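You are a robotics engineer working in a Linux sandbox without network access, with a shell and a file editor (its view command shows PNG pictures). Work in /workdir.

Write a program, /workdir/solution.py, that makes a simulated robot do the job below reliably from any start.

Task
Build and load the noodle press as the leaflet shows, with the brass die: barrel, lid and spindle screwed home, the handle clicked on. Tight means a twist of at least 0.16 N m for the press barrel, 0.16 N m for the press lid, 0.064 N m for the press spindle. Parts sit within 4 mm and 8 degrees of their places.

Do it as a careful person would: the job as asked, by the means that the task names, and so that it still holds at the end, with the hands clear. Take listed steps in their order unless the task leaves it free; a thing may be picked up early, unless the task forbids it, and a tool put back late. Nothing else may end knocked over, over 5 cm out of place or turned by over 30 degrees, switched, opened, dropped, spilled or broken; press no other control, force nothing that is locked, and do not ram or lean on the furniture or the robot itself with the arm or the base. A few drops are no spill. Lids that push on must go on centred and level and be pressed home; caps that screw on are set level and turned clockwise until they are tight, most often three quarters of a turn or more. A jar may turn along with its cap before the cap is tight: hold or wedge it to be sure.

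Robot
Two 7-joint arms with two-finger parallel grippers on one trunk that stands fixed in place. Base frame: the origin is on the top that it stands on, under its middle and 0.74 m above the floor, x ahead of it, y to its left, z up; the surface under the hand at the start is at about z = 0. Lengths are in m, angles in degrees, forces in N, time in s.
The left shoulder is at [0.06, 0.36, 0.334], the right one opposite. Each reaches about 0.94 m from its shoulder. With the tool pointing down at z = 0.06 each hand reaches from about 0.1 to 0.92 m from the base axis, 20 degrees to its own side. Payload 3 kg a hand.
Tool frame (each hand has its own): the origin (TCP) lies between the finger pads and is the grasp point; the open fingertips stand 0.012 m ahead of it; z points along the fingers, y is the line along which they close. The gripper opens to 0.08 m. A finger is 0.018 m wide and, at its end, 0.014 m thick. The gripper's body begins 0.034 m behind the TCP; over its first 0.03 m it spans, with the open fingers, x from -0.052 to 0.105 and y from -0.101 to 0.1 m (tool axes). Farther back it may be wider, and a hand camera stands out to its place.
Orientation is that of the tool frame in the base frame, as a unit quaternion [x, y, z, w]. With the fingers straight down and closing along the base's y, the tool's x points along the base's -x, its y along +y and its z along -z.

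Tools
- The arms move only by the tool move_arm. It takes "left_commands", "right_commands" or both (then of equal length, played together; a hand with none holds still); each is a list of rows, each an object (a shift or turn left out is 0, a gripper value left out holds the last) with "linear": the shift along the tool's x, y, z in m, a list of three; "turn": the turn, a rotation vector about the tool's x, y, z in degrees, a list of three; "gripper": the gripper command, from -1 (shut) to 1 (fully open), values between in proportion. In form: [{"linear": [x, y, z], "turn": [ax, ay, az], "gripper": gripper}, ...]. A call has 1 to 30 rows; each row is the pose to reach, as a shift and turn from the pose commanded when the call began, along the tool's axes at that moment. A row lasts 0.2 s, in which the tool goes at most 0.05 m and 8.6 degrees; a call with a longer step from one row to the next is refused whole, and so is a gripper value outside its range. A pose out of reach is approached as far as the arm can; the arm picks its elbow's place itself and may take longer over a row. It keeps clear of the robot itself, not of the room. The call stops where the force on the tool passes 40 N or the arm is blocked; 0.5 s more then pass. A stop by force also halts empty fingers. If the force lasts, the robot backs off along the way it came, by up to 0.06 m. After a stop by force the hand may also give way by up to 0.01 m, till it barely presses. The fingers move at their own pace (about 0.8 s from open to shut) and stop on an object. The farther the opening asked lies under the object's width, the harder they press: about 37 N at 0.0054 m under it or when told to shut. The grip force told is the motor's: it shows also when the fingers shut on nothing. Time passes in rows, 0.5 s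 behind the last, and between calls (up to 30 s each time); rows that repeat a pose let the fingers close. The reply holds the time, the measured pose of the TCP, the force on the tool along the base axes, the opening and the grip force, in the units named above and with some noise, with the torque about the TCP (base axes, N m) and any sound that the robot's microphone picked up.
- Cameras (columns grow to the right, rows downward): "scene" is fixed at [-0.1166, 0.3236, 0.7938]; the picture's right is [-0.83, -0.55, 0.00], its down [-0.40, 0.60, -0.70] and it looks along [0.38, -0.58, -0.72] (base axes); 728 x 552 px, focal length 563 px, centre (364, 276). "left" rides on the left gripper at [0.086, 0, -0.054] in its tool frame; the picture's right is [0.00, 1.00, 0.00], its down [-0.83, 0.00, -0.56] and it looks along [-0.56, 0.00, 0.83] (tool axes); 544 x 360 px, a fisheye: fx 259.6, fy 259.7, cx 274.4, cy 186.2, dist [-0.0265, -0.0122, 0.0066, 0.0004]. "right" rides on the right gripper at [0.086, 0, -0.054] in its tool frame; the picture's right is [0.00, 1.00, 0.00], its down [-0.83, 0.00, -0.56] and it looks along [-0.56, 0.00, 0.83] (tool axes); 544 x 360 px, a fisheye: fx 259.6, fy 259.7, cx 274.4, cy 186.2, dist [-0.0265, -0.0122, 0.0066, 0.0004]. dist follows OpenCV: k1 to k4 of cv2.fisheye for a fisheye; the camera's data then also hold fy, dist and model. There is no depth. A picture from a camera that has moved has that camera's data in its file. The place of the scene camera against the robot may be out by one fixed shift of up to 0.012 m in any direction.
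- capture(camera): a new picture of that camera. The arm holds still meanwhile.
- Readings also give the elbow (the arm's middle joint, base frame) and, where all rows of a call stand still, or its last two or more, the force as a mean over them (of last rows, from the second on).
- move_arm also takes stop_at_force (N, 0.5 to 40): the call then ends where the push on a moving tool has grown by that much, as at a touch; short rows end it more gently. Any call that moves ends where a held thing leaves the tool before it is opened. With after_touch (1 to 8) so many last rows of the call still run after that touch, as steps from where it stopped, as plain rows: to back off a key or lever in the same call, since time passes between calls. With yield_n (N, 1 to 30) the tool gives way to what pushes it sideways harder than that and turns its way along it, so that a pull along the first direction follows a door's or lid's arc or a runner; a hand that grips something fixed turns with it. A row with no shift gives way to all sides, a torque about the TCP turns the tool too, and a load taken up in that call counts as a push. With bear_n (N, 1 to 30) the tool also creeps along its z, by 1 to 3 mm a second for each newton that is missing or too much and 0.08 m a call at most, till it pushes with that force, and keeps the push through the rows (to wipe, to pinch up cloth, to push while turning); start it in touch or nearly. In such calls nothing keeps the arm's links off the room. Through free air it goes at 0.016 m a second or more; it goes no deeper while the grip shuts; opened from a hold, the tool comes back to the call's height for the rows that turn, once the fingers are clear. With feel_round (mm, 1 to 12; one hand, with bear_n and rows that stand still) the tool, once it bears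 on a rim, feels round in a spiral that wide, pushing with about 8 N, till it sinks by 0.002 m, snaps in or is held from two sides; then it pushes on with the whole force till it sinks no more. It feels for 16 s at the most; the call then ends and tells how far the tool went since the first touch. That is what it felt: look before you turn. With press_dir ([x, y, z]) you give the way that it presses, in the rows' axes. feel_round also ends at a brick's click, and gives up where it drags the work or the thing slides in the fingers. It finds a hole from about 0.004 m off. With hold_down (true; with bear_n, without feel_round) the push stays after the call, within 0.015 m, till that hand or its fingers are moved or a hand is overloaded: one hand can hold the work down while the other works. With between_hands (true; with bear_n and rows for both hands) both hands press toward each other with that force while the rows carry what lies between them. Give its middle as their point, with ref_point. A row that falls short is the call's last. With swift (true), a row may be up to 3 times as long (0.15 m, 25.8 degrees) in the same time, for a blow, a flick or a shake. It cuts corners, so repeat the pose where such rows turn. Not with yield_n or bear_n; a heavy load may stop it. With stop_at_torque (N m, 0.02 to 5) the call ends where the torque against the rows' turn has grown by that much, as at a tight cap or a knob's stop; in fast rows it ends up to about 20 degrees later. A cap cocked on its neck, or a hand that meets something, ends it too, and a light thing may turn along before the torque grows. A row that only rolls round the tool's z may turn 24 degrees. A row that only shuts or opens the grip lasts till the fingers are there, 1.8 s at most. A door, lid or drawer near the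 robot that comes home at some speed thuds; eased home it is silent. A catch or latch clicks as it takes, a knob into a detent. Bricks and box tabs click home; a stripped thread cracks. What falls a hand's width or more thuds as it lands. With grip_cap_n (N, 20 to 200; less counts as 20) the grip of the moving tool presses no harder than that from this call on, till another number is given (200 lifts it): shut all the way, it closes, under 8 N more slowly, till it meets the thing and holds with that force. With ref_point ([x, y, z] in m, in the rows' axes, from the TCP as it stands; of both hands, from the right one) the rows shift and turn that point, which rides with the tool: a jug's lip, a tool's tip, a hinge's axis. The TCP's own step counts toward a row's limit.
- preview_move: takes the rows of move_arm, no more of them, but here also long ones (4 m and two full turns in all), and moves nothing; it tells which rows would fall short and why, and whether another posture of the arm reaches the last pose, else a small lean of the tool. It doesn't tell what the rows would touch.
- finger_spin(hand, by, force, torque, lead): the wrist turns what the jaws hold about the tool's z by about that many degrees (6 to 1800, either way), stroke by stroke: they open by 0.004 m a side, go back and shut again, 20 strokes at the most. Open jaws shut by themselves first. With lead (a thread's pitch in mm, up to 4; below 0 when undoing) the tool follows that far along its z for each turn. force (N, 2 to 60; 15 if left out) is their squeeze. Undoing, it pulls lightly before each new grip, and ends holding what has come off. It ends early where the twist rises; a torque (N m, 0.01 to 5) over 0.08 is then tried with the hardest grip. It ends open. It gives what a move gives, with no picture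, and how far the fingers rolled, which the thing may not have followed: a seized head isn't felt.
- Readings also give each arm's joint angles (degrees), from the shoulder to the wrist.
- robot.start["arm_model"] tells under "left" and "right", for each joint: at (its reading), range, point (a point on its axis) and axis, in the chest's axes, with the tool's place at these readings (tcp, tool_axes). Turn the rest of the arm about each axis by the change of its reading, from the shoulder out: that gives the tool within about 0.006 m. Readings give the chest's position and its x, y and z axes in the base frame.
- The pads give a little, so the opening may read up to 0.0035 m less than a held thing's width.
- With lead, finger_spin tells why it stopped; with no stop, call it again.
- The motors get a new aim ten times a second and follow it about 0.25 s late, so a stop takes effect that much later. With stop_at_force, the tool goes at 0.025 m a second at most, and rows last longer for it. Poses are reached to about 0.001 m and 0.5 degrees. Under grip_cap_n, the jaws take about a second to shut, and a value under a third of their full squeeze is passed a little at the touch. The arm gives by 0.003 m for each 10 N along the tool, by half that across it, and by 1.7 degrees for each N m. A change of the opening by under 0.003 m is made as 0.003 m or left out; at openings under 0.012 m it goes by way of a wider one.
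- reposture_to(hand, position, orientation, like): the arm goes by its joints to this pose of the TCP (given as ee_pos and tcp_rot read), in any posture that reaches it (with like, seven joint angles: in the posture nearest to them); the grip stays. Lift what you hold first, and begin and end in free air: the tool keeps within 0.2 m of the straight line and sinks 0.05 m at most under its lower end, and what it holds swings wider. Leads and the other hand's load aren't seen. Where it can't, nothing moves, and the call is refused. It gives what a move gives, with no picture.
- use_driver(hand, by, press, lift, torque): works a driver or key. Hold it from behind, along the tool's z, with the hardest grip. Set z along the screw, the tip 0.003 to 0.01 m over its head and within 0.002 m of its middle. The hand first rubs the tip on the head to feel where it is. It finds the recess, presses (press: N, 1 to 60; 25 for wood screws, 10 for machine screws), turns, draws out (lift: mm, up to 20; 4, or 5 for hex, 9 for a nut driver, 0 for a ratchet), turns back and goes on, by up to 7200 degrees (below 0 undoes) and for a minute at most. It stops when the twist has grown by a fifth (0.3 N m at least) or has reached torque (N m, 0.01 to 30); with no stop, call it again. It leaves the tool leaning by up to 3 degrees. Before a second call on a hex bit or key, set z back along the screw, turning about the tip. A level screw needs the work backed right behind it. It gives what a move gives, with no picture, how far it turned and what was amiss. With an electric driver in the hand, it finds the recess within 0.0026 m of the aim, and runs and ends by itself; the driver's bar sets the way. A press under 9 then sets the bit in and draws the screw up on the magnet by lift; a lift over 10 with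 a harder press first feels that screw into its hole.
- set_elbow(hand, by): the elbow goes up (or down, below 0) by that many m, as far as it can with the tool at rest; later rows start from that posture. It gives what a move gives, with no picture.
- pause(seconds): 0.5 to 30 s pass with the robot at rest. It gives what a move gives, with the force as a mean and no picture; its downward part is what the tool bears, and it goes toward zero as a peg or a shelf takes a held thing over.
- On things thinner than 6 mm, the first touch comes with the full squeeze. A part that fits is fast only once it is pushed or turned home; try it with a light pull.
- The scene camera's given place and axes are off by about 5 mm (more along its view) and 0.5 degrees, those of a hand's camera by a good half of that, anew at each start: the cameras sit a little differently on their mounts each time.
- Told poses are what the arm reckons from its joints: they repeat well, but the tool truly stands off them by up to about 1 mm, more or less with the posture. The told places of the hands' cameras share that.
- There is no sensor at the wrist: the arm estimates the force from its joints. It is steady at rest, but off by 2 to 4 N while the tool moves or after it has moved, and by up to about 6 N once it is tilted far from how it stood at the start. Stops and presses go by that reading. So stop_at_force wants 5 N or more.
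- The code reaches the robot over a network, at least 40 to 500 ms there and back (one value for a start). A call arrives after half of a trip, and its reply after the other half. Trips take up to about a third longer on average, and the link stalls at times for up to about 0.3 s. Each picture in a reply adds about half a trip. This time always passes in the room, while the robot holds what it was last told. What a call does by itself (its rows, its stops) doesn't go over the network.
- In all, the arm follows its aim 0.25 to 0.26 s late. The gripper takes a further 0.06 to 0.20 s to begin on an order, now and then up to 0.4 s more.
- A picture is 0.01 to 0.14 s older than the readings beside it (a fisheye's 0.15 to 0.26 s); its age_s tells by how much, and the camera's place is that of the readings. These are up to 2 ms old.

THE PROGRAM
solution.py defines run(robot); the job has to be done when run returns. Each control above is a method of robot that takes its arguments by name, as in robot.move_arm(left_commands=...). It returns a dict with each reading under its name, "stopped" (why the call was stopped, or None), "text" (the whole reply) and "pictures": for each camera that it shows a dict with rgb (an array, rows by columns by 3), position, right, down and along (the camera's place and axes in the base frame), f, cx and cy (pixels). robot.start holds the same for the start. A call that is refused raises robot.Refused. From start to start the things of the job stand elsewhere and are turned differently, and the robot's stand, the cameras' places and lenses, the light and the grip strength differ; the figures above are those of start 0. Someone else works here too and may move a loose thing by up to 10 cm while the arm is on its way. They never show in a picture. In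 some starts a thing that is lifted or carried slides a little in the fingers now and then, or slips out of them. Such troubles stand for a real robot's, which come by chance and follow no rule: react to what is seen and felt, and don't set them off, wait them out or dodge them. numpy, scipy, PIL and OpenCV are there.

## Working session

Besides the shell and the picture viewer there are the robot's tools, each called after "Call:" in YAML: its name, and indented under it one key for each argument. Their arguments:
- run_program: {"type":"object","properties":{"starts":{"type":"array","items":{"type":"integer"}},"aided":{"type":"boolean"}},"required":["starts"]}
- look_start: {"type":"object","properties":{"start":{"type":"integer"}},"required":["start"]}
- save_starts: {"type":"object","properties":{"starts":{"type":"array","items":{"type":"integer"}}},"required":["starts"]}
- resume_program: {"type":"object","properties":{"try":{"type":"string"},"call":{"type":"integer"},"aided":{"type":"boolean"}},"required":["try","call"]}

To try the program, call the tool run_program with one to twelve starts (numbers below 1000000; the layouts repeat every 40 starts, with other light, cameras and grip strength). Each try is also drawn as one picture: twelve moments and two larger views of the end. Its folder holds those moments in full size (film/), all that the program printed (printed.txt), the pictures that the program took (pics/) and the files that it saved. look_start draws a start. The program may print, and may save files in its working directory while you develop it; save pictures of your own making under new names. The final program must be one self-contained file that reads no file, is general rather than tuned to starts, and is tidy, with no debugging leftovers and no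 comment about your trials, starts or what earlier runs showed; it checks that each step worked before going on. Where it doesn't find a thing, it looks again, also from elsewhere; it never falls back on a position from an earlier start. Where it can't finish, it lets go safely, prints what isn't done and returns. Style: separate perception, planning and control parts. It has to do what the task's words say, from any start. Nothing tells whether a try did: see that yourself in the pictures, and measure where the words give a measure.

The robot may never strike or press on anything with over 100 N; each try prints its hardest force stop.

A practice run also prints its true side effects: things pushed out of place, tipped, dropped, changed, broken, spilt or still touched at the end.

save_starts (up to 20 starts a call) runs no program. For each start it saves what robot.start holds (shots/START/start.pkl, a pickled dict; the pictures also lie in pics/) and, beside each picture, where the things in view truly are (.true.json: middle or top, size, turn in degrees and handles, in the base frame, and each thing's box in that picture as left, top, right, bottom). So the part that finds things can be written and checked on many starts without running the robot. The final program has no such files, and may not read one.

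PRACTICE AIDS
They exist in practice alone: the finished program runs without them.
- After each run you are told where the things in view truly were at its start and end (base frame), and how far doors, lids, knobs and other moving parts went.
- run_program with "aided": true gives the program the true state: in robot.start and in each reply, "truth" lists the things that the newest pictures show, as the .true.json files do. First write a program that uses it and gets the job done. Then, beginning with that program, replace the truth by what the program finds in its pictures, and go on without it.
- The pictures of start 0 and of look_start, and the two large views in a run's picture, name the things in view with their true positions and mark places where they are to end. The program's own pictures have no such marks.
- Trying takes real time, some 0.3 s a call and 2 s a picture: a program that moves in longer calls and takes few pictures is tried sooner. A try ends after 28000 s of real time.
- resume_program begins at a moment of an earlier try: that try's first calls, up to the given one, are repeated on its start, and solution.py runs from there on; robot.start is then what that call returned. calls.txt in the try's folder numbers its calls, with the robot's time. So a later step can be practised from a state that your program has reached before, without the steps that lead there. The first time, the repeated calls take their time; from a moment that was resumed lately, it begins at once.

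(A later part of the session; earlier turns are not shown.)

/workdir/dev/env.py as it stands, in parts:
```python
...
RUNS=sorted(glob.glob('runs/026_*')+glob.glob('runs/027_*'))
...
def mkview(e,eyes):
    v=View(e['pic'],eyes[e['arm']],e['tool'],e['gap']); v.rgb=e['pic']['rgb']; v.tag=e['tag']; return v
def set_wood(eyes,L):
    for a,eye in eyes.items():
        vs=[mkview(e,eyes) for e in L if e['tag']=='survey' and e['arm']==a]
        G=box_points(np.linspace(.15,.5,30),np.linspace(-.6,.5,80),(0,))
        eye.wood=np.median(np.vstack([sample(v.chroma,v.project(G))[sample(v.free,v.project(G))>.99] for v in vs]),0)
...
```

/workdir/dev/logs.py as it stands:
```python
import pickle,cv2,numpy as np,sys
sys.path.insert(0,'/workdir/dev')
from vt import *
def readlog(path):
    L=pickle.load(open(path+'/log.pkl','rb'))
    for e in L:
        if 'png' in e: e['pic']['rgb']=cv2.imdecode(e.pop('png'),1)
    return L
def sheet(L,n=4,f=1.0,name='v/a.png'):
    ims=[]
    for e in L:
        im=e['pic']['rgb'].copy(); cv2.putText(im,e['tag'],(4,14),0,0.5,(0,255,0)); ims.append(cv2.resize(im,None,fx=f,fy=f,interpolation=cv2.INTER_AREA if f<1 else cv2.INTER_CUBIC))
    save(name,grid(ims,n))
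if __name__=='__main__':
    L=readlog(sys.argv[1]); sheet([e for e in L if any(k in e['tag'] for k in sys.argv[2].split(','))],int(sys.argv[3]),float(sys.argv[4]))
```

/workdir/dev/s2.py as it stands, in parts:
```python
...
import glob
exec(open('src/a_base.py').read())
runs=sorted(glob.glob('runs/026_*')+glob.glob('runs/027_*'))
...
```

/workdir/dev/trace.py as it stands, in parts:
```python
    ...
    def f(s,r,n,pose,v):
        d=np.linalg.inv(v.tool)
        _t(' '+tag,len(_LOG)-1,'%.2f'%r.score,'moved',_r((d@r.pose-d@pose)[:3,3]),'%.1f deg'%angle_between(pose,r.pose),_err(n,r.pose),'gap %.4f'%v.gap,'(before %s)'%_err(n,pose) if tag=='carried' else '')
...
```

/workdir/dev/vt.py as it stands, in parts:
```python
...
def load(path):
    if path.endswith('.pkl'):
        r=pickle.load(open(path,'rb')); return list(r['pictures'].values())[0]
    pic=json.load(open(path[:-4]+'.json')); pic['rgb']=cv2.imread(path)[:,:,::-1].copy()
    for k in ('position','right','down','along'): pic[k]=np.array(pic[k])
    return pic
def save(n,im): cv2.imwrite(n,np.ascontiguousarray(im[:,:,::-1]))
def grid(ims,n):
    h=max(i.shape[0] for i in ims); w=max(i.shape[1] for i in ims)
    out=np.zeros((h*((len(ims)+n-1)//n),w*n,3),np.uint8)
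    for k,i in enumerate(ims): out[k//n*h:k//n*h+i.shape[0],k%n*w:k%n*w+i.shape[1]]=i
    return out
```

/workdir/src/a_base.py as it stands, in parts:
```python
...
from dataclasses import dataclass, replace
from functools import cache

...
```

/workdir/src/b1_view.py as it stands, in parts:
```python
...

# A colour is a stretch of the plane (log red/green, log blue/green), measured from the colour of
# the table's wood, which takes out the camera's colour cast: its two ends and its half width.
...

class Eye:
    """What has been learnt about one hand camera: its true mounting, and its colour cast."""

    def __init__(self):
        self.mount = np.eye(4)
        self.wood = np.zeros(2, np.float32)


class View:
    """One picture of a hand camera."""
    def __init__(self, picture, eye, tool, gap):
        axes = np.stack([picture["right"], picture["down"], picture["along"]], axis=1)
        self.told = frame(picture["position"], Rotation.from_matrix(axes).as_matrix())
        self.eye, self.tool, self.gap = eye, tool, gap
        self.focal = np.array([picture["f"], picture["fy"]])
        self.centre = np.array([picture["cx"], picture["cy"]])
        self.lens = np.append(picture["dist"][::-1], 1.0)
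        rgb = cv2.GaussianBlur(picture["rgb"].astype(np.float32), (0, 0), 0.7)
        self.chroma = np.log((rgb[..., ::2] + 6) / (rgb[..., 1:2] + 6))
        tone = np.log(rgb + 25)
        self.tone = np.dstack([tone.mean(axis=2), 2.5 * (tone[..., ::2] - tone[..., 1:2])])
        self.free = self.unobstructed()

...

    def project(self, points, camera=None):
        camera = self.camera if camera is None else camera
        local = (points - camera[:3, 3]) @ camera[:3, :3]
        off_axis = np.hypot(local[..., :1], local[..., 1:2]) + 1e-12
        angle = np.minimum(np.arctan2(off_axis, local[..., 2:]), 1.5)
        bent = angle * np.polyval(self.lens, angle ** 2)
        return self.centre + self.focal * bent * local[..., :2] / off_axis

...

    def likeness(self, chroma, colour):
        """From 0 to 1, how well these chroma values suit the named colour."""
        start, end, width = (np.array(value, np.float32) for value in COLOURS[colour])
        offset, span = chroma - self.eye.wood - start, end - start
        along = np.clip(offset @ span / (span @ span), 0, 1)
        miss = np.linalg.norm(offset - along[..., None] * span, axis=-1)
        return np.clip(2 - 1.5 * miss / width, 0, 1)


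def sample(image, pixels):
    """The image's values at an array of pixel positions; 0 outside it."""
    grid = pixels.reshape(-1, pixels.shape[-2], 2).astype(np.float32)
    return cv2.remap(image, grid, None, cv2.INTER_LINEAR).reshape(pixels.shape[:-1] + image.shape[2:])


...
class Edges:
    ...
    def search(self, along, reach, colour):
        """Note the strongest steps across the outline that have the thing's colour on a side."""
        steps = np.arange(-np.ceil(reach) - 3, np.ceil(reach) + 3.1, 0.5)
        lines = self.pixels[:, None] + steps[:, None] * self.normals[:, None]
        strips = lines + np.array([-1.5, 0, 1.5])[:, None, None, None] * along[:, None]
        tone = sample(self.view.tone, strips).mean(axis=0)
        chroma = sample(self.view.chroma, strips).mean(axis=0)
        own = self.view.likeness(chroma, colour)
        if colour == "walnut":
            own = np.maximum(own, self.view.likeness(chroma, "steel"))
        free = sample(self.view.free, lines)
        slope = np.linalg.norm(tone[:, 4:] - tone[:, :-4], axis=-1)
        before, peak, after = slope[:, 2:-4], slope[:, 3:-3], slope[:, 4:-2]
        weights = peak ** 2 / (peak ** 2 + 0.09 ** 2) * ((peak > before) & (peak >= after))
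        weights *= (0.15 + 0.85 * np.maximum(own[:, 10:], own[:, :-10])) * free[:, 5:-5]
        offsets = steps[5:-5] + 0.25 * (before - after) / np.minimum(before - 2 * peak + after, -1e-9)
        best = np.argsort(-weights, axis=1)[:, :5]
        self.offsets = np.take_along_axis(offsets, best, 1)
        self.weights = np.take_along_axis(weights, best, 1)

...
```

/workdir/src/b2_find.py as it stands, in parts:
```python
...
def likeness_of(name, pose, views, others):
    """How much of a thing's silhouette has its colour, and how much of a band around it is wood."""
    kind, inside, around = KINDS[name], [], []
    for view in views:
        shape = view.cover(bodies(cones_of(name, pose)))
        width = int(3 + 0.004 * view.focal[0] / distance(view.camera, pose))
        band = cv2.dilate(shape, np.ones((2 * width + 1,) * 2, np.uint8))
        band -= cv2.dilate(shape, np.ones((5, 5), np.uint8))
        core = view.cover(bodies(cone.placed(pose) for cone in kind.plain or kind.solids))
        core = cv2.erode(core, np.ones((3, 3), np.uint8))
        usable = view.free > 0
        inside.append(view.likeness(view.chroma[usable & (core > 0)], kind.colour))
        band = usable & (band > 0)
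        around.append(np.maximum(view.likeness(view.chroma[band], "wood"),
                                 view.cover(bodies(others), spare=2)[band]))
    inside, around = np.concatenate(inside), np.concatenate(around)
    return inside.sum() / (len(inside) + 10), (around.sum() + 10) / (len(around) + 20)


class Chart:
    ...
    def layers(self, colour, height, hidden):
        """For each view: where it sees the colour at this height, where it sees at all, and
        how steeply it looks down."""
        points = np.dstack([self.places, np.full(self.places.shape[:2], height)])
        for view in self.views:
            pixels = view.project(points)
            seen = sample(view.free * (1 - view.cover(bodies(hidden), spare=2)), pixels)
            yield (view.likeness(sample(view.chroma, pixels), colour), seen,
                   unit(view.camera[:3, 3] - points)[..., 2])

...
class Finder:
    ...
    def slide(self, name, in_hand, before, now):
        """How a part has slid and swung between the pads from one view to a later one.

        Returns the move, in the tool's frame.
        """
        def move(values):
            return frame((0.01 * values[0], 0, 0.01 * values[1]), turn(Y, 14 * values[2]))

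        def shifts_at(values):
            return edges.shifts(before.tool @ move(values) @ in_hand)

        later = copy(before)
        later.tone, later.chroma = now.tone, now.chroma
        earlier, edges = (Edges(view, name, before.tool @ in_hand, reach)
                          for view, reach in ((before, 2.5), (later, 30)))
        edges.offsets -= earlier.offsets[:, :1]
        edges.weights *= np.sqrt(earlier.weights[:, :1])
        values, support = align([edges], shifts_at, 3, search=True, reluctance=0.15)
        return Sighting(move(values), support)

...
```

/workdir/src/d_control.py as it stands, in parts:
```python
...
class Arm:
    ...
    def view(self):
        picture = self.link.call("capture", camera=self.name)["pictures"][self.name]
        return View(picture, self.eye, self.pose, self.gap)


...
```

```bash
cd /workdir; for f in env show q1 q4 q5 q6 q7 lay; do echo "### $f"; cat dev/$f.py; done; ls runs | tail -20; ls
```

```text
### env
import sys,glob,time,pickle,os
sys.path.insert(0,'/workdir/dev')
from logs import readlog,save,grid
exec(''.join(open(f).read() for f in sorted(glob.glob('/workdir/src/*.py'))))
np.set_printoptions(precision=4,suppress=True,linewidth=170)
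RUNS=sorted(glob.glob('runs/026_*')+glob.glob('runs/027_*'))
NAMES={'brass vermicelli die':'die','rice dough roll':'dough','press piston':'piston','press barrel':'barrel','press lid':'lid','press spindle':'spindle','press handle':'handle','dough saucer':'saucer','spindle block':'block','steel ribbon die':'ribbon','leaflet':'leaflet'}
HT=dict(die=.014,dough=.06,piston=.024,barrel=.092,lid=.037,spindle=.1,handle=.023,saucer=.014,block=.03,ribbon=.014,leaflet=.265)
def true_pose(n,t):
    R=turn(UP,t['yaw'])@turn(Y,t['tilt']) if t['tilt']>45 else turn(UP,t['yaw'])
    return frame(np.array(t['centre'])-R[:,2]*HT[n]/2,R)
def truth(es):
    T={}
    for e in es:
        for t in e['truth']:
            if t['name'] in NAMES: T[NAMES[t['name']]]=true_pose(NAMES[t['name']],t)
    if 'ribbon' in T: T['stand']=frame((T['ribbon'][0,3]+.05,T['ribbon'][1,3]-.24,0))
    return T
def mkview(e,eyes):
    v=View(e['pic'],eyes[e['arm']],e['tool'],e['gap']); v.rgb=e['pic']['rgb']; v.tag=e['tag']; return v
def set_wood(eyes,L):
    for a,eye in eyes.items():
        vs=[mkview(e,eyes) for e in L if e['tag']=='survey' and e['arm']==a]
        G=box_points(np.linspace(.15,.5,30),np.linspace(-.6,.5,80),(0,))
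        eye.wood=np.median(np.vstack([sample(v.chroma,v.project(G))[sample(v.free,v.project(G))>.99] for v in vs]),0)
def overlay(v,items,f=3,box=None,pad=25,size=None):
    im=cv2.resize(v.rgb,None,fx=f,fy=f,interpolation=cv2.INTER_CUBIC); allp=[]
    im=np.clip(im*(110/max(np.median(v.rgb),60)),0,255).astype(np.uint8)
    cs,_=cv2.findContours(cv2.resize(v.free,None,fx=f,fy=f).round().astype(np.uint8),cv2.RETR_LIST,cv2.CHAIN_APPROX_NONE); cv2.drawContours(im,cs,-1,(255,0,255),1)
    for j,(n,pose) in enumerate(items):
        E=Edges(v,n,pose,3); allp.append(E.pixels)
        for u,w in E.pixels: cv2.circle(im,(int(round((u+.5)*f-.5)),int(round((w+.5)*f-.5))),1,[(0,255,0),(0,255,255),(255,255,0)][j%3],-1)
    if size:
        c=(allp[0].mean(0) if len(allp[0]) else np.array([272,180]))*f; im=cv2.getRectSubPix(im,(size,size),tuple(map(float,c)))
    cv2.putText(im,v.tag,(3,13),0,.45,(255,255,255))
    return im
def prepared(r):
    L=readlog(r); eyes={a:Eye() for a in('left','right')}; set_wood(eyes,L); T=truth(L[:8]); S={}
    for a in eyes:
        vs=[mkview(e,eyes) for e in L if e['tag']=='stand' and e['arm']==a]
        if len(vs)>=3: S[a]=calibrate(eyes[a],T['stand'],vs)[0]
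    return L,eyes,T,S
def ortho(v,o,u,w,n,res,tick=0.01):
    a=(np.arange(n)-n/2+.5)*res; P=o+a[None,:,None]*u+a[:,None,None]*w
    im=np.clip(sample(v.rgb,v.project(P))*1.5,0,255).astype(np.uint8)
    for k in range(-20,21):
        for j in range(-20,21): cv2.circle(im,(int(n/2+k*tick/res),int(n/2+j*tick/res)),1 if (k or j) else 3,(0,255,255),-1)
    return im
### show
"""show.py run idx,idx,.. [cols] [scale] [crop]  : logged pictures"""
from env import *
def lview(e):
    eye=Eye(); eye.mount=e['mount']; eye.wood=e['wood']; v=View(e['pic'],eye,e['tool'],e['gap']); v.rgb=e['pic']['rgb']; v.tag=e['tag']; return v
def rdir(x): return x if os.path.isdir(x) else glob.glob('runs/'+x.replace(':','_start'))[0]
if __name__=='__main__':
    L=readlog(rdir(sys.argv[1])); f=float(sys.argv[4]) if len(sys.argv)>4 else 1; ims=[]
    for i in map(int,sys.argv[2].split(',')):
        im=L[i]['pic']['rgb'].copy()
        if len(sys.argv)>5: x0,x1,y0,y1=map(int,sys.argv[5].split(',')); im=im[y0:y1,x0:x1]
        im=cv2.resize(im,None,fx=f,fy=f,interpolation=cv2.INTER_CUBIC); cv2.putText(im,'%d %s'%(i,L[i]['tag']),(4,14),0,0.5,(0,255,0)); ims.append(im)
    save('v/a.png',grid(ims,int(sys.argv[3]) if len(sys.argv)>3 else 3))
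### q1
from env import *
class FA:
    def __init__(s,st,n): s.name=n; s.kinematics=Kinematics(st,n); s.side=s.kinematics.side; s.gap=.08; s.parked=False
def rig(r):
    L=readlog(r); st=pickle.load(open('shots/%s/start.pkl'%r.split('start')[1],'rb')); eyes={a:Eye() for a in('left','right')}; set_wood(eyes,L); T=truth(L[:8])
    arms=[FA(st,n) for n in eyes]; sc=Scene([a.kinematics.shoulder for a in arms]); F=Finder(sc); ch=Chart([mkview(e,eyes) for e in L[:8]])
    sco={}
    for n in KINDS: s=F.find(n,ch); sc.things[n]=s.pose; sco[n]=round(s.score,2)
    sc.clutter=Clutter(ch,sc.fixed+sc.cones(KINDS))
    for a in arms: a.press=sc.things['stand'][:3,3]
    return sc,Planner(sc,arms),sco
if __name__=='__main__':
  for r in RUNS[int(sys.argv[1])::2]:
    sc,P,sco=rig(r); out=r[-2:]+' '
    for n in PARTS:
        t=time.time()
        try:
            x=P.transfer(n); out+='%s %s%s %.0f/%.0f c%.1f %.1fs | '%(n[:3],x.grasp.arm.name[0],'' if x.to_press else ' TABLE',180-tilt_of(x.grasp.tool),180-tilt_of(x.goal@np.linalg.inv(x.grasp.in_hand)),x.grasp.cost,time.time()-t)
        except Trouble as e: out+='%s FAIL %.1fs | '%(n,time.time()-t)
        sc.things[n]=frame((*P.arms[0].press[:2],PARTS[n].home)); sc.press.append(n)
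    print(out,list(sco.values()),flush=True)
### q4
from show import *
class Sc(Scene):
    def __init__(s): s.things={}; s.press=['stand']
rng=np.random.default_rng(0); res={}
for r in RUNS[int(sys.argv[1])::2]:
    L,eyes,T,S=prepared(r)
    for k,e in enumerate(L):
        if not e['tag'].startswith('hover'): continue
        n=e['tag'].split()[1]; v=mkview(e,eyes); sc=Sc(); sc.things={**T,**truth(L[:k+1])}; p=sc.things[n].copy(); sc.things.pop('ribbon',0); sc.things.pop('leaflet',0); F=Finder(sc)
        if n=='spindle': p=p@frame(axes=turn(UP,30))
        if n=='barrel': p=F.find(n,Chart([mkview(x,eyes) for x in L[:8]])).pose
        for d in (0.002,0.015,0.04):
            q=shifted(p,d*level(rng.uniform(0,360))); t=time.time()
            s=F.find(n,Chart([v],middle_of(n,q),(.12,.12)),q); err=(middle_of(n,s.pose)-middle_of(n,p))*1000
            ok=np.linalg.norm(err)<3.5 and s.pose[:3,2]@p[:3,2]>.98
            res.setdefault((n,d),[]).append(('%.2f'%s.score)[1:]+('' if ok else '!%d'%np.linalg.norm(err)))
        q=shifted(p,0.2*Y*np.sign(-p[1,3]+T['stand'][1,3])); 
        sc.things['x']=None; del sc.things['x']
print(time.time()-t)
for k in sorted(res): print(k,*res[k])
### q5
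from show import *
class Sc(Scene):
    def __init__(s): s.things={}; s.press=['stand']
ims=[]
for r in RUNS[0::2]:
    L,eyes,T,S=prepared(r)
    for k,e in enumerate(L):
        if not e['tag'].startswith('hover'): continue
        n=e['tag'].split()[1]; v=mkview(e,eyes); sc=Sc(); sc.things={**T,**truth(L[:k+1])}; p=sc.things[n].copy(); sc.things.pop('ribbon',0); sc.things.pop('leaflet',0); F=Finder(sc)
        if n=='barrel': p=F.find(n,Chart([mkview(x,eyes) for x in L[:8]])).pose
        if n in('spindle','dough'): continue
        s=F.settle(n,p,[v])
        if s.score<{'die':.3,'lid':.2,'handle':.1,'barrel':.13,'piston':.35}[n]:
            print(r,n,'%.2f %.2f %.2f'%(s.support,s.fill,s.free))
            a=overlay(v,[(n,s.pose)],f=1)[:300,120:420]; b=np.dstack([v.likeness(v.chroma,KINDS[n].colour),v.likeness(v.chroma,'wood'),0*v.free])
            ims.append(np.vstack([a,(b*255).astype(np.uint8)[:300,120:420]]))
save('v/a.png',grid(ims[:6],6))
### q6
from show import *
class Sc(Scene):
    def __init__(s): s.things={}; s.press=['stand']
D={}
rng=np.random.default_rng(0)
for ri,r in enumerate(RUNS):
    L,eyes,T,S=prepared(r)
    sc=Sc(); sc.things=dict(T); sc.things.pop('leaflet'); sc.things.pop('ribbon',0); B=Finder(sc).find('barrel',Chart([mkview(x,eyes) for x in L[:8]])).pose
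    for k,e in enumerate(L):
        if not (e['tag'].startswith('hover') or e['tag']=='survey'): continue
        v=mkview(e,eyes); TT={**T,**truth(L[:k+1])}; TT.pop('leaflet'); rib=TT.pop('ribbon',None)
        if np.linalg.norm(middle_of('barrel',TT['barrel'])-middle_of('barrel',B))<.006: TT['barrel']=B
        lum=np.log(v.rgb.astype(float).mean(2)+6); 
        allc=[c for n,p in TT.items() for c in cones_of(n,p)]+([c for c in cones_of('die',rib)] if rib is not None else [])
        m=v.cover(bodies(allc),spare=3)
        G=box_points(np.linspace(.2,.42,150),np.linspace(-.5,.5,600),(0,)); px=v.project(G).round().astype(int); ok=(px>=0).all(1)&(px<(544,360)).all(1); px=px[ok]; px=px[(v.free[px[:,1],px[:,0]]>0)&(m[px[:,1],px[:,0]]==0)]
        px=np.unique(px,axis=0)
        if len(px)<500: continue
        px=px[rng.choice(len(px),400)]; l0=np.median(lum[px[:,1],px[:,0]])
        def add(n,rows,cols): D.setdefault(n,[]).append(np.c_[v.chroma[rows,cols]-v.eye.wood,lum[rows,cols]-l0,np.full(len(rows),ri),np.full(len(rows),e['tag']=='survey')])
        add('wood',px[:,1],px[:,0])
        for n,p in TT.items():
            if sample(v.free,v.project(middle_of(n,p)[None]))[0]<1 or distance(v.camera,p)>(.5 if e['tag']=='survey' else .22): continue
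            kd=KINDS[n]; core=cv2.erode(v.cover(bodies(c.placed(p) for c in kd.plain or kd.solids)),np.ones((5,5),np.uint8))
            oth=v.cover(bodies([c for n2,p2 in TT.items() if n2!=n and not(n in CARRIERS and n2==CARRIERS[n][0]) for c in cones_of(n2,p2)]),spare=2)
            rr,cc=np.nonzero((core>0)&(v.free>0)&(oth==0))
            if len(rr)>20: i=rng.choice(len(rr),150); add(n,rr[i],cc[i])
pickle.dump({k:np.vstack(x) for k,x in D.items()},open('/tmp/chroma.pkl','wb'))
### q7
from env import *
D=pickle.load(open('/tmp/chroma.pkl','rb')); ims=[]
for n,c in(('wood','wood'),('handle','walnut'),('dough','cream'),('barrel','steel'),('spindle','steel'),('block','beech')):
    d=D[n]; S=520; im=np.zeros((400,400,3),np.uint8); f=lambda p:(np.asarray(p)*(S,-S)+(160,200)).astype(int)
    d=d[np.random.default_rng(0).permutation(len(d))[:14000]]
    col=cv2.applyColorMap(np.clip((d[:,2]+1.2)/1.7*255,0,255).astype(np.uint8),cv2.COLORMAP_JET)[:,0,::-1]
    for p,cc in zip(f(d[:,:2]),col):
        if (p>=0).all() and (p<400).all(): im[p[1],p[0]]=cc
    for k in range(-3,5): cv2.circle(im,tuple(f((k*.1,0)).tolist()),2,(255,255,255),-1); cv2.circle(im,tuple(f((0,k*.1)).tolist()),2,(255,255,255),-1)
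    a,b,w=COLOURS[c]
    for p in(a,b): cv2.circle(im,tuple(f(p).tolist()),int(w*S),(255,255,255),1)
    cv2.putText(im,n,(3,13),0,.5,(255,255,255)); ims.append(im)
save('v/a.png',grid(ims,3))
### lay
from env import *
import json
for s in range(20):
    T={}
    for f in glob.glob(f'shots/{s}/pics/*.true.json'):
        d=json.load(open(f)); d=d if isinstance(d,list) else d.get('things',d)
        for t in d:
            if t['name'] in NAMES: T[NAMES[t['name']]]=t
    print(s,' '.join('%s(%.2f,%.2f%s)'%(n[:3],*T[n]['centre'][:2],'' if n not in('barrel','handle','leaflet') else ',%d/%d'%(T[n]['yaw'],T[n]['tilt'])) for n in ('ribbon','die','barrel','dough','piston','lid','spindle','handle','leaflet') if n in T))
021_start0
022_start0
023_start0
024_start0
025_start0
026_start1
026_start2
027_start10
027_start11
027_start14
027_start19
027_start3
027_start4
027_start5
027_start6
027_start7
027_start9
028_start0
029_start1
029_start4
dev
pics
runs
shots
solution.py
src
start0
trace.txt
v
```

```bash
cd /workdir; cat > dev/q8.py <<'EOF'
from env import *
D=pickle.load(open('/tmp/chroma.pkl','rb'))
for n,d in D.items():
    print(n,len(d))
    for lo,hi in ((-2,-1),(-1,-.7),(-.7,-.45),(-.45,-.25),(-.25,-.1),(-.1,.1),(.1,.3),(.3,1)):
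        m=(d[:,2]>=lo)&(d[:,2]<hi)
        if m.sum()>40:
            x=d[m]; print('   %5.2f..%5.2f n=%5d  r/g %6.3f [%6.3f %6.3f]  b/g %6.3f [%6.3f %6.3f]'%(lo,hi,m.sum(),np.median(x[:,0]),*np.percentile(x[:,0],[7,93]),np.median(x[:,1]),*np.percentile(x[:,1],[7,93])))
EOF
python3 dev/q8.py
```

```text
wood 70800
   -2.00..-1.00 n=  484  r/g -0.053 [-0.142  0.060]  b/g  0.135 [-0.126  0.273]
   -1.00..-0.70 n=  347  r/g  0.011 [-0.214  0.112]  b/g -0.013 [-0.143  0.284]
   -0.70..-0.45 n= 1675  r/g  0.033 [-0.061  0.073]  b/g -0.037 [-0.095  0.094]
   -0.45..-0.25 n= 6643  r/g  0.024 [-0.005  0.049]  b/g -0.027 [-0.069  0.022]
   -0.25..-0.10 n=11352  r/g  0.013 [-0.006  0.033]  b/g -0.013 [-0.049  0.023]
   -0.10.. 0.10 n=37583  r/g  0.001 [-0.016  0.019]  b/g -0.001 [-0.031  0.028]
    0.10.. 0.30 n=11921  r/g -0.006 [-0.023  0.010]  b/g  0.001 [-0.024  0.030]
    0.30.. 1.00 n=  783  r/g -0.004 [-0.022  0.013]  b/g -0.000 [-0.030  0.025]
die 6900
   -2.00..-1.00 n=  248  r/g  0.254 [ 0.185  0.327]  b/g -1.021 [-1.217 -0.822]
   -1.00..-0.70 n=  554  r/g  0.199 [ 0.163  0.243]  b/g -0.831 [-1.009 -0.720]
   -0.70..-0.45 n= 1497  r/g  0.176 [ 0.156  0.205]  b/g -0.713 [-0.846 -0.642]
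   -0.45..-0.25 n= 1377  r/g  0.156 [ 0.134  0.186]  b/g -0.649 [-0.752 -0.569]
   -0.25..-0.10 n= 1587  r/g  0.142 [ 0.125  0.167]  b/g -0.626 [-0.714 -0.563]
   -0.10.. 0.10 n= 1178  r/g  0.126 [ 0.106  0.151]  b/g -0.606 [-0.665 -0.542]
    0.10.. 0.30 n=  362  r/g  0.100 [ 0.071  0.121]  b/g -0.595 [-0.619 -0.516]
    0.30.. 1.00 n=   97  r/g  0.078 [ 0.072  0.084]  b/g -0.550 [-0.583 -0.530]
piston 7500
   -2.00..-1.00 n=  473  r/g -0.305 [-0.406 -0.138]  b/g  0.538 [ 0.364  0.636]
   -1.00..-0.70 n= 1291  r/g -0.475 [-0.591 -0.184]  b/g  0.664 [ 0.432  0.725]
   -0.70..-0.45 n= 2863  r/g -0.483 [-0.588 -0.323]  b/g  0.672 [ 0.574  0.732]
   -0.45..-0.25 n= 2309  r/g -0.500 [-0.582 -0.346]  b/g  0.694 [ 0.590  0.739]
   -0.25..-0.10 n=  561  r/g -0.438 [-0.500 -0.338]  b/g  0.657 [ 0.591  0.698]
lid 6600
   -2.00..-1.00 n= 1689  r/g  0.933 [ 0.704  1.247]  b/g  0.010 [-0.153  0.145]
   -1.00..-0.70 n= 2698  r/g  0.846 [ 0.618  1.025]  b/g  0.093 [-0.058  0.197]
   -0.70..-0.45 n= 1771  r/g  0.773 [ 0.450  0.897]  b/g  0.145 [ 0.059  0.236]
   -0.45..-0.25 n=  205  r/g  0.465 [ 0.202  0.757]  b/g  0.240 [ 0.067  0.279]
   -0.10.. 0.10 n=  101  r/g  0.149 [ 0.091  0.219]  b/g  0.268 [ 0.039  0.274]
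spindle 8700
   -1.00..-0.70 n=  187  r/g  0.016 [-0.051  0.130]  b/g  0.033 [-0.080  0.113]
   -0.70..-0.45 n= 1509  r/g  0.006 [-0.054  0.082]  b/g  0.035 [-0.083  0.133]
   -0.45..-0.25 n= 2300  r/g -0.035 [-0.078  0.044]  b/g  0.104 [-0.044  0.170]
   -0.25..-0.10 n= 1425  r/g -0.063 [-0.097  0.025]  b/g  0.146 [-0.041  0.196]
   -0.10.. 0.10 n= 1437  r/g -0.083 [-0.111  0.028]  b/g  0.181 [-0.022  0.215]
    0.10.. 0.30 n= 1102  r/g -0.104 [-0.125 -0.075]  b/g  0.210 [ 0.169  0.233]
    0.30.. 1.00 n=  728  r/g -0.124 [-0.158 -0.103]  b/g  0.231 [ 0.201  0.257]
handle 5550
   -2.00..-1.00 n= 1892  r/g  0.236 [ 0.159  0.297]  b/g -0.084 [-0.203  0.032]
   -1.00..-0.70 n= 2598  r/g  0.173 [ 0.122  0.238]  b/g  0.023 [-0.086  0.088]
   -0.70..-0.45 n=  886  r/g  0.131 [ 0.082  0.168]  b/g  0.078 [ 0.014  0.121]
   -0.45..-0.25 n=   58  r/g  0.023 [-0.056  0.127]  b/g  0.103 [ 0.013  0.168]
   -0.25..-0.10 n=   51  r/g -0.072 [-0.096  0.009]  b/g  0.164 [ 0.105  0.204]
block 8400
   -2.00..-1.00 n=   91  r/g  0.207 [ 0.162  0.243]  b/g -0.323 [-0.426 -0.210]
   -1.00..-0.70 n=  504  r/g  0.174 [ 0.129  0.215]  b/g -0.251 [-0.329 -0.132]
   -0.70..-0.45 n= 2444  r/g  0.142 [ 0.109  0.174]  b/g -0.163 [-0.243 -0.088]
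   -0.45..-0.25 n= 2192  r/g  0.131 [ 0.103  0.159]  b/g -0.137 [-0.203 -0.067]
   -0.25..-0.10 n= 2370  r/g  0.117 [ 0.098  0.134]  b/g -0.099 [-0.142 -0.055]
   -0.10.. 0.10 n=  797  r/g  0.104 [ 0.084  0.122]  b/g -0.065 [-0.109 -0.029]
stand 6300
   -2.00..-1.00 n= 1032  r/g  0.811 [ 0.492  1.026]  b/g -0.009 [-0.144  0.123]
   -1.00..-0.70 n= 2217  r/g  0.711 [ 0.382  0.959]  b/g  0.050 [-0.076  0.173]
   -0.70..-0.45 n= 1743  r/g  0.570 [ 0.221  0.914]  b/g  0.114 [-0.001  0.211]
   -0.45..-0.25 n=  664  r/g  0.242 [ 0.064  0.597]  b/g  0.163 [ 0.021  0.240]
   -0.25..-0.10 n=  300  r/g  0.126 [ 0.018  0.287]  b/g  0.194 [ 0.029  0.249]
   -0.10.. 0.10 n=  197  r/g  0.056 [-0.005  0.161]  b/g  0.207 [ 0.044  0.249]
    0.10.. 0.30 n=   71  r/g -0.004 [-0.053  0.052]  b/g  0.236 [ 0.024  0.257]
    0.30.. 1.00 n=   76  r/g -0.066 [-0.105 -0.022]  b/g  0.245 [ 0.213  0.264]
dough 6750
   -1.00..-0.70 n=   43  r/g -0.013 [-0.053  0.017]  b/g  0.010 [-0.042  0.073]
   -0.70..-0.45 n=  368  r/g -0.012 [-0.044  0.024]  b/g  0.018 [-0.057  0.075]
   -0.45..-0.25 n= 1264  r/g -0.027 [-0.049 -0.002]  b/g  0.042 [-0.012  0.084]
   -0.25..-0.10 n= 1273  r/g -0.039 [-0.055 -0.018]  b/g  0.061 [ 0.021  0.090]
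   -0.10.. 0.10 n= 1922  r/g -0.053 [-0.068 -0.034]  b/g  0.086 [ 0.056  0.109]
    0.10.. 0.30 n= 1815  r/g -0.073 [-0.086 -0.058]  b/g  0.111 [ 0.088  0.131]
    0.30.. 1.00 n=   62  r/g -0.076 [-0.082 -0.067]  b/g  0.112 [ 0.091  0.133]
barrel 9150
   -2.00..-1.00 n=  205  r/g -0.014 [-0.053  0.068]  b/g  0.030 [-0.108  0.106]
   -1.00..-0.70 n=  394  r/g -0.036 [-0.078  0.037]  b/g  0.092 [-0.074  0.157]
   -0.70..-0.45 n=  781  r/g -0.010 [-0.082  0.039]  b/g  0.055 [-0.034  0.173]
   -0.45..-0.25 n= 2446  r/g -0.032 [-0.073  0.014]  b/g  0.088 [ 0.004  0.158]
   -0.25..-0.10 n= 2055  r/g -0.061 [-0.089 -0.010]  b/g  0.142 [ 0.047  0.188]
   -0.10.. 0.10 n= 1709  r/g -0.085 [-0.106 -0.053]  b/g  0.184 [ 0.136  0.212]
    0.10.. 0.30 n=  993  r/g -0.106 [-0.124 -0.087]  b/g  0.212 [ 0.187  0.232]
    0.30.. 1.00 n=  565  r/g -0.127 [-0.146 -0.112]  b/g  0.236 [ 0.217  0.254]
saucer 6900
   -0.70..-0.45 n=   70  r/g -0.056 [-0.076 -0.013]  b/g  0.115 [ 0.045  0.144]
   -0.45..-0.25 n=  821  r/g -0.066 [-0.082 -0.046]  b/g  0.137 [ 0.106  0.167]
   -0.25..-0.10 n= 1202  r/g -0.074 [-0.089 -0.056]  b/g  0.151 [ 0.122  0.176]
   -0.10.. 0.10 n= 2182  r/g -0.088 [-0.102 -0.069]  b/g  0.175 [ 0.144  0.199]
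    0.10.. 0.30 n= 2244  r/g -0.105 [-0.117 -0.092]  b/g  0.201 [ 0.182  0.217]
    0.30.. 1.00 n=  380  r/g -0.117 [-0.155 -0.104]  b/g  0.222 [ 0.191  0.265]
```

```bash
cd /workdir; cat > dev/q9.py <<'EOF'
from show import *
for r in RUNS[::2]:
    L=readlog(r); eyes={a:Eye() for a in('left','right')}; set_wood(eyes,L); out={}
    for e in L:
        v=mkview(e,eyes); lum=np.log(v.rgb.astype(float).mean(2)+6)
        w=(np.linalg.norm(v.chroma-v.eye.wood,axis=2)<.05)&(v.free>0)
        out.setdefault(e['arm']+' '+e['tag'].split()[0],[]).append('%.2f/%+.2f'%(np.median(lum[w]),np.median(lum[v.free>0])-np.median(lum[w])))
    print(r)
    for k in sorted(out): print('  ',k,*out[k][:9])
EOF
python3 dev/q9.py | cut -c1-150
```

```text
runs/026_start1
   left after 4.74/-0.10 4.90/-0.11
   left at 4.64/-0.28 4.78/-0.21
   left grip 4.63/-0.25 4.83/-0.21
   left held 4.72/-0.11 4.90/-0.09
   left hover 4.74/-0.11 4.92/-0.11
   left stand 4.90/-0.15 4.81/-0.16 4.93/-0.06 4.86/-0.15 4.91/-0.06
   left survey 4.94/-0.05 4.88/-0.03 4.88/-0.04 4.85/-0.03
   right after 4.92/-0.37 4.71/-0.04 5.00/-0.13
   right at 4.88/-0.55 4.57/-0.03 4.68/-0.06
   right grip 4.92/-0.52 4.56/-0.03 4.71/-0.05
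   right held 4.96/-0.40 4.77/-0.05 4.96/-0.15
   right hover 4.93/-0.36 4.77/-0.03 4.87/-0.14
   right stand 4.90/-0.12 4.94/-0.18 5.02/-0.05 4.94/-0.21 4.97/-0.04
   right survey 4.96/-0.03 4.96/-0.04 4.93/-0.13 4.98/-0.21
runs/027_start10
   left after 4.80/-0.17 4.69/-0.07 4.74/-0.04 4.76/-0.06
   left at 4.55/-0.12 4.75/-0.36 4.66/-0.11 4.59/-0.36
   left grip 4.58/-0.11 4.74/-0.35 4.55/-0.13 4.60/-0.35
   left held 4.83/-0.14 4.73/-0.05 4.72/-0.02 4.77/-0.09
   left hover 4.74/-0.17 4.80/-0.05 4.70/-0.04 4.63/-0.07
   left stand 4.74/-0.08 4.80/-0.14 4.76/-0.06 4.77/-0.08 4.89/-0.05
   left survey 4.83/-0.05 4.77/-0.03 4.77/-0.03 4.84/-0.04
   right after 4.72/-0.17 4.72/-0.08 4.66/-0.18
   right at 4.34/-0.10 4.69/-0.18 4.42/-0.22
   right grip 4.42/-0.09 4.69/-0.17 4.46/-0.20
   right held 4.73/-0.21 4.74/-0.04 4.72/-0.16
   right hover 4.73/-0.17 4.73/-0.08 4.65/-0.18
   right stand 4.84/-0.05 4.72/-0.12 4.70/-0.05 4.74/-0.09 4.74/-0.03
   right survey 4.81/-0.02 4.85/-0.05 4.84/-0.11 4.80/-0.20
runs/027_start14
   left after 4.57/-0.06 4.70/-0.12
   left at 4.43/-0.13 4.68/-0.19
   left grip 4.46/-0.13 4.64/-0.19
   left held 4.81/-0.10
   left hover 4.57/-0.06 4.72/-0.11
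   left slip 4.50/-0.07
   left stand 4.64/-0.12 4.62/-0.12 4.70/-0.06 4.66/-0.09 4.71/-0.05
   left survey 4.62/-0.02 4.74/-0.04 4.68/-0.03 4.64/-0.00
   right after 4.48/-0.14 4.59/-0.04 4.63/-0.13 4.54/-0.04
   right at 4.55/-0.18 4.58/-0.19 4.53/-0.02 4.36/-0.18 4.45/-0.07
   right grip 4.50/-0.18 4.57/-0.19 4.54/-0.02 4.55/-0.15 4.44/-0.07
   right held 4.61/-0.09 4.56/-0.03 4.68/-0.12 4.62/-0.05
   right hover 4.48/-0.13 4.64/-0.07 4.58/-0.03 4.62/-0.13 4.53/-0.04
   right slip 4.60/-0.08
   right stand 4.63/-0.03
   right survey 4.60/-0.00 4.60/-0.01 4.68/-0.03 4.72/-0.04
runs/027_start3
   left after 4.66/-0.12 4.54/-0.07 4.56/-0.02 4.69/-0.11 4.45/-0.04
   left at 4.54/-0.04 4.60/-0.13 4.46/-0.23 4.62/-0.21 4.09/-0.07
   left grip 4.53/-0.04 4.66/-0.11 4.46/-0.19 4.59/-0.20 4.01/-0.07
   left held 4.61/-0.13 4.62/-0.09 4.58/-0.03 4.64/-0.08 4.50/-0.06
   left hover 4.65/-0.12 4.53/-0.07 4.59/-0.02 4.72/-0.10 4.45/-0.04
   left stand 4.66/-0.20 4.70/-0.15 4.65/-0.06 4.67/-0.19 4.74/-0.04
   left survey 4.67/-0.06 4.73/-0.05 4.80/-0.07 4.76/-0.03
   right after 5.07/-0.09 5.04/-0.23
   right at 4.99/-0.25 4.92/-0.62
   right grip 4.99/-0.24 4.96/-0.58
   right held 5.10/-0.07 4.99/-0.14
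   right hover 4.99/-0.09 4.99/-0.23
   right stand 5.02/-0.09 5.06/-0.16 4.99/-0.05 5.06/-0.16 5.14/-0.03
   right survey 5.07/-0.02 4.99/-0.03 5.02/-0.02 5.08/-0.09
runs/027_start5
   left after 4.51/-0.03 4.62/-0.07 4.57/-0.01
   left at 4.47/-0.12 4.50/-0.05 4.59/-0.06
   left grip 4.41/-0.11 4.55/-0.05 4.59/-0.06
   left held 4.58/-0.02 4.69/-0.07 4.66/-0.02
   left hover 4.57/-0.03 4.62/-0.07 4.60/-0.02
   left stand 4.64/-0.10 4.67/-0.09 4.66/-0.04 4.62/-0.12 4.72/-0.03
   left survey 4.74/-0.03 4.65/-0.03 4.67/-0.04 4.70/-0.02
   right after 4.67/-0.06 4.48/+0.00 4.42/-0.02 4.55/-0.00
   right at 4.50/-0.08 4.38/-0.02 4.45/-0.02 4.50/-0.04
   right grip 4.56/-0.07 4.47/-0.02 4.35/-0.01 4.47/-0.05
   right held 4.68/-0.03 4.55/-0.00 4.56/-0.01 4.56/-0.01
   right hover 4.70/-0.06 4.47/+0.00 4.52/-0.01 4.58/-0.00
   right stand 4.66/-0.06 4.70/-0.11 4.76/-0.03 4.75/-0.07 4.77/-0.02
   right survey 4.74/+0.00 4.72/-0.01 4.67/-0.01 4.61/-0.05
runs/027_start7
   left after 4.81/-0.10 4.68/-0.08 4.78/-0.03 4.57/-0.05
   left at 4.65/-0.04 4.68/-0.43 4.55/-0.08 4.56/-0.14
   left grip 4.70/-0.03 4.75/-0.38 4.52/-0.09 4.54/-0.13
   left held 4.81/-0.08 4.78/-0.03 4.83/-0.02 4.60/-0.07
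   left hover 4.77/-0.10 4.84/-0.08 4.77/-0.03 4.56/-0.05
   left stand 4.79/-0.12 4.75/-0.16 4.90/-0.07 4.78/-0.12 4.89/-0.05
   left survey 4.91/-0.04 4.90/-0.03 4.80/-0.03 4.80/-0.03
   right after 4.82/-0.31 4.77/-0.12
   right at 4.57/-0.59 4.74/-0.24
   right grip 4.56/-0.59 4.74/-0.23
   right held 4.88/-0.12 4.79/-0.14
   right hover 4.86/-0.31 4.80/-0.12
   right stand 4.95/-0.09 4.96/-0.12 4.91/-0.04 4.86/-0.18 4.89/-0.03
   right survey 4.88/-0.02 4.87/-0.04 4.89/-0.11 4.95/-0.19
```

```bash
cd /workdir; cat > dev/q7.py <<'EOF'
from env import *
D=pickle.load(open('/tmp/chroma.pkl','rb')); ims=[]
K=np.array([.075,-.14])
for n,d in D.items():
    c=d[:,:2]+d[:,2:3]*K
    print('%8s'%n,'r/g',np.percentile(c[:,0],[2,10,50,90,98]).round(3),'b/g',np.percentile(c[:,1],[2,10,50,90,98]).round(3))
cols={'wood':(255,200,100),'handle':(160,80,20),'dough':(255,255,255),'barrel':(100,150,255),'spindle':(0,255,255),'block':(0,255,0),'saucer':(255,0,255)}
for sv in (1,0):
    S=1100; im=np.zeros((600,600,3),np.uint8); f=lambda p:(np.asarray(p)*(S,-S)+(250,350)).astype(int)
    for n,cc in cols.items():
        d=D[n]; d=d[d[:,4]==sv]; d=d[np.random.default_rng(0).permutation(len(d))[:5000 if n=='wood' else 2000]]
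        for p in f(d[:,:2]+d[:,2:3]*K):
            if (p>=0).all() and (p<600).all(): im[p[1],p[0]]=cc
    for k in range(-3,5): cv2.circle(im,tuple(f((k*.1,0)).tolist()),3,(255,0,0),-1); cv2.circle(im,tuple(f((0,k*.1)).tolist()),3,(255,0,0),-1)
    ims.append(im)
save('v/a.png',grid(ims,2))
EOF
python3 dev/q7.py
```

```text
    wood r/g [-0.038 -0.014  0.002  0.018  0.032] b/g [-0.053 -0.033 -0.002  0.033  0.081]
     die r/g [0.098 0.109 0.13  0.155 0.181] b/g [-0.892 -0.729 -0.617 -0.556 -0.523]
  piston r/g [-0.655 -0.613 -0.513 -0.356 -0.193] b/g [0.463 0.637 0.745 0.805 0.83 ]
     lid r/g [0.141 0.478 0.775 0.946 1.132] b/g [-0.004  0.088  0.213  0.31   0.379]
 spindle r/g [-0.121 -0.104 -0.074  0.006  0.08 ] b/g [-0.039  0.031  0.165  0.207  0.231]
  handle r/g [-0.065  0.061  0.112  0.176  0.21 ] b/g [-0.03   0.029  0.132  0.195  0.23 ]
   block r/g [0.059 0.081 0.104 0.124 0.145] b/g [-0.207 -0.145 -0.081 -0.029  0.005]
   stand r/g [-0.006  0.102  0.561  0.855  0.966] b/g [0.013 0.066 0.181 0.277 0.313]
   dough r/g [-0.082 -0.068 -0.055 -0.037 -0.017] b/g [0.023 0.058 0.086 0.111 0.141]
  barrel r/g [-0.127 -0.104 -0.078 -0.029 -0.001] b/g [0.028 0.082 0.17  0.209 0.253]
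  saucer r/g [-0.108 -0.1   -0.09  -0.075 -0.061] b/g [0.135 0.153 0.176 0.193 0.209]
```

View /workdir/v/a.png

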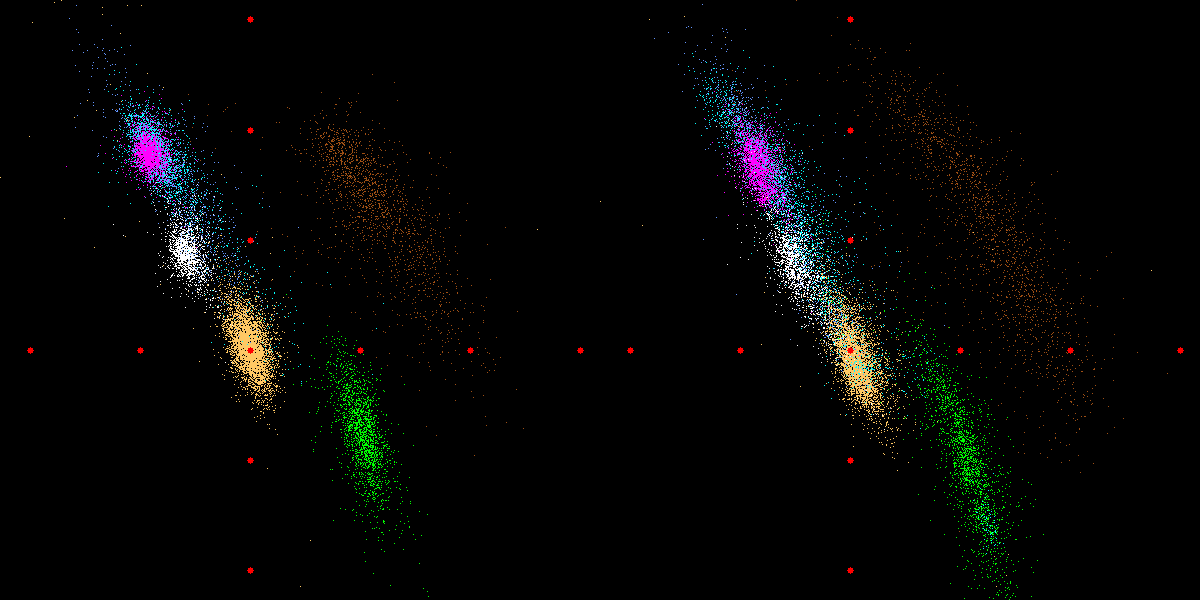

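```bash
cd /workdir; python3 - <<'EOF'
import re
p='src/b1_view.py'; s=open(p).read()
a=s.index('# A colour is'); b=s.index('class Eye')
s=s[:a]+'''# A colour is a stretch of the plane of tints (see View.tint): its two ends and its half width.
COLOURS = {
    "wood": ((-0.008, 0.02), (0.025, -0.06), 0.04),
    "red": ((0.40, 0.20), (1.15, 0.20), 0.20),
    "blue": ((-0.30, 0.55), (-0.65, 0.85), 0.16),
    "brass": ((0.12, -0.42), (0.14, -0.90), 0.12),
    "steel": ((-0.05, 0.11), (-0.13, 0.26), 0.055),
    "cream": ((-0.045, 0.065), (-0.065, 0.11), 0.035),
    "walnut": ((0.06, 0.20), (0.20, -0.02), 0.065),
    "beech": ((0.085, -0.04), (0.14, -0.20), 0.045),
}
SHADE_CAST = np.array([-0.075, 0.14], np.float32)


def likeness(tint, colour):
    """From 0 to 1, how well these tints suit the named colour."""
    start, end, width = (np.array(value, np.float32) for value in COLOURS[colour])
    offset, span = tint - start, end - start
    along = np.clip(offset @ span / (span @ span), 0, 1)
    miss = np.linalg.norm(offset - along[..., None] * span, axis=-1)
    return np.clip(2 - 1.5 * miss / width, 0, 1)


'''+s[b:]
a=s.index('    def likeness(self'); b=s.index('def sample')
s=s[:a].rstrip()+'\n\n\n'+s[b:]
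s=s.replace('''        tone = np.log(rgb + 25)
''','''        self.light = np.log(rgb.mean(axis=2) + 6)
        tone = np.log(rgb + 25)
''')
s=s.replace('''    def project(self''','''    @cached_property
    def tint(self):
        """Log red/green and log blue/green, measured from the table's wood to take out the
        camera's colour cast, and without the warm cast that things have in the shade."""
        tint = self.chroma - self.eye.wood
        wood = (np.linalg.norm(tint, axis=2) < 0.05) & (self.free > 0)
        light = self.light - np.median(self.light[wood] if wood.any() else self.light)
        return tint - light[..., None] * SHADE_CAST

    def project(self''')
s=s.replace('''        chroma = sample(self.view.chroma, strips).mean(axis=0)
        own = self.view.likeness(chroma, colour)
        if colour == "walnut":
            own = np.maximum(own, self.view.likeness(chroma, "steel"))''','''        tint = sample(self.view.tint, strips).mean(axis=0)
        own = likeness(tint, colour)
        if colour == "walnut":
            own = np.maximum(own, likeness(tint, "steel"))''')
open(p,'w').write(s)
p='src/b2_find.py'; s=open(p).read()
s=s.replace('view.likeness(view.chroma[','likeness(view.tint[').replace('view.likeness(sample(view.chroma, pixels), colour)','likeness(sample(view.tint, pixels), colour)')
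s=s.replace('later.tone, later.chroma = now.tone, now.chroma','later.tone, later.tint = now.tone, now.tint')
s=s.replace('''        around.append(np.maximum(likeness(view.tint[band], "wood"),
                                 view''','''        around.append(np.maximum(likeness(view.tint[band], "wood"), view''')
open(p,'w').write(s)
p='src/a_base.py'; s=open(p).read(); s=s.replace('import cache','import cache, cached_property'); open(p,'w').write(s)
EOF
sed -i 's/v.likeness(v.chroma,/likeness(v.tint,/g' dev/q5.py
(python3 dev/q4.py 0 > /tmp/o0 & python3 dev/q4.py 1 > /tmp/o1; wait); paste -d'\n' /tmp/o0 /tmp/o1 | cut -c1-150
(python3 dev/q1.py 0 > /tmp/o0 & python3 dev/q1.py 1 > /tmp/o1; wait); cat /tmp/o0 /tmp/o1 | sed 's/np.float[0-9]*//g; s/[()]//g' | awk -F'|' '{print substr($1,1,3) $NF}'
```

```text
1.4248366355895996
0.924513578414917
('barrel', 0.002) .22 .33 .20 .30 .34
('barrel', 0.002) .14 .24 .35 .32 .32 .13 .31
('barrel', 0.015) .21 .30 .19 .27 .30
('barrel', 0.015) .13 .24 .32 .29 .29 .12 .28
('barrel', 0.04) .21 .30 .19 .27 .30
('barrel', 0.04) .13 .22 .32 .29 .29 .11 .25
('die', 0.002) .18 .73 .58 .84 .49 .39
('die', 0.002) .55!3 .69 .75 .67 .62 .58
('die', 0.015) .16 .66 .54 .77 .45 .34
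('die', 0.015) .50!3 .63 .68 .62 .57 .53
('die', 0.04) .16 .66 .54 .76 .45 .34
('die', 0.04) .50!3 .63 .68 .62 .57 .53
('dough', 0.002) .44 .58 .48 .54 .45 .44
('dough', 0.002) .38 .51 .46 .47 .36 .53
('dough', 0.015) .44 .57 .48 .54 .44 .44
('dough', 0.015) .38 .51 .46 .47 .36 .53
('dough', 0.04) .44 .57 .48 .54 .44 .44
('dough', 0.04) .38 .51 .46 .47 .36 .53
('handle', 0.002) .09 .29 .32 .22 .25
('handle', 0.002) .12 .23 .29 .03!84 .05 .10
('handle', 0.015) .08 .27 .25 .20 .23
('handle', 0.015) .12 .20 .26 .03!84 .04!1 .09
('handle', 0.04) .08 .27 .25 .20 .23
('handle', 0.04) .12 .19 .26 .03!1 .04!2 .09
('lid', 0.002) .50 .52 .40 .39 .60 .40
('lid', 0.002) .39 .38 .05 .15 .41 .48
('lid', 0.015) .41 .47 .39 .35 .53 .35
('lid', 0.015) .35 .33 .05 .13!5 .36 .43
('lid', 0.04) .41 .47 .40 .35 .53 .35
('lid', 0.04) .35 .33 .05 .13 .36 .43
('piston', 0.002) .70 .04 .47 .21 .77 .39
('piston', 0.002) .46!4 .21 .51 .08 .42 .14
('piston', 0.015) .64 .04 .43 .19 .69 .35
('piston', 0.015) .47!4 .19 .46 .07 .38 .13
('piston', 0.04) .64 .04 .43 .19 .69 .35
('piston', 0.04) .42!4 .19 .45 .07 .38 .13
('spindle', 0.002) .46 .47 .48 .50 .44
('spindle', 0.002) .48 .24!6 .43 .40 .48 .47
('spindle', 0.015) .46 .48 .48 .43 .44
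('spindle', 0.015) .48 .22!12 .43 .40 .48 .47
('spindle', 0.04) .46 .48 .48 .43 .44
('spindle', 0.04) .48 .24!6 .43 .40 .48 .47
t1   [0.33, 0.6, 0.3, 0.53, 0.27, 0.58, 0.52, 0.39, 0.43, 0.22]
10   [0.26, 0.54, 0.24, 0.51, 0.2, 0.53, 0.11, 0.25, 0.3, 0.14]
14   [0.38, 0.56, 0.43, 0.58, 0.2, 0.47, 0.66, 0.44, 0.45, 0.48]
t3   [0.23, 0.59, 0.3, 0.69, 0.2, 0.64, 0.48, 0.13, 0.51, 0.17]
t5   [0.37, 0.69, 0.32, 0.48, 0.37, 0.65, 0.45, 0.49, 0.47, 0.26]
t7   [0.22, 0.52, 0.25, 0.54, 0.18, 0.51, 0.4, 0.23, 0.48, 0.21]
t2   [0.31, 0.37, 0.3, 0.59, 0.16, 0.44, 0.29, 0.39, 0.47, 0.18]
11   [0.34, 0.56, 0.46, 0.47, 0.23, 0.6, 0.31, 0.6, 0.5, 0.38]
19   [0.25, 0.79, 0.34, 0.68, 0.06, 0.61, 0.54, 0.31, 0.58, 0.4]
t4   [0.25, 0.66, 0.23, 0.7, 0.24, 0.64, 0.38, 0.24, 0.47, 0.3]
t6   [0.34, 0.61, 0.32, 0.4, 0.27, 0.53, 0.3, 0.42, 0.46, 0.18]
t9   [0.34, 0.54, 0.27, 0.48, 0.19, 0.58, 0.33, 0.46, 0.42, 0.1]
```

```bash
cd /workdir; sed -i "s/RUNS\[0::2\]/RUNS/; s/{'die':.3,'lid':.2,'handle':.1,'barrel':.13,'piston':.35}/{'die':.2,'lid':.1,'handle':.055,'barrel':.1,'piston':.1}/" dev/q5.py; python3 dev/q5.py
```

```text
runs/026_start1 die 0.78 0.98 0.46
runs/027_start10 piston 0.77 0.97 0.22
runs/027_start19 lid 0.44 0.53 0.46
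runs/027_start4 piston 0.76 0.96 0.32
runs/027_start4 handle 0.72 0.92 0.20
runs/027_start6 handle 0.76 0.86 0.25
```

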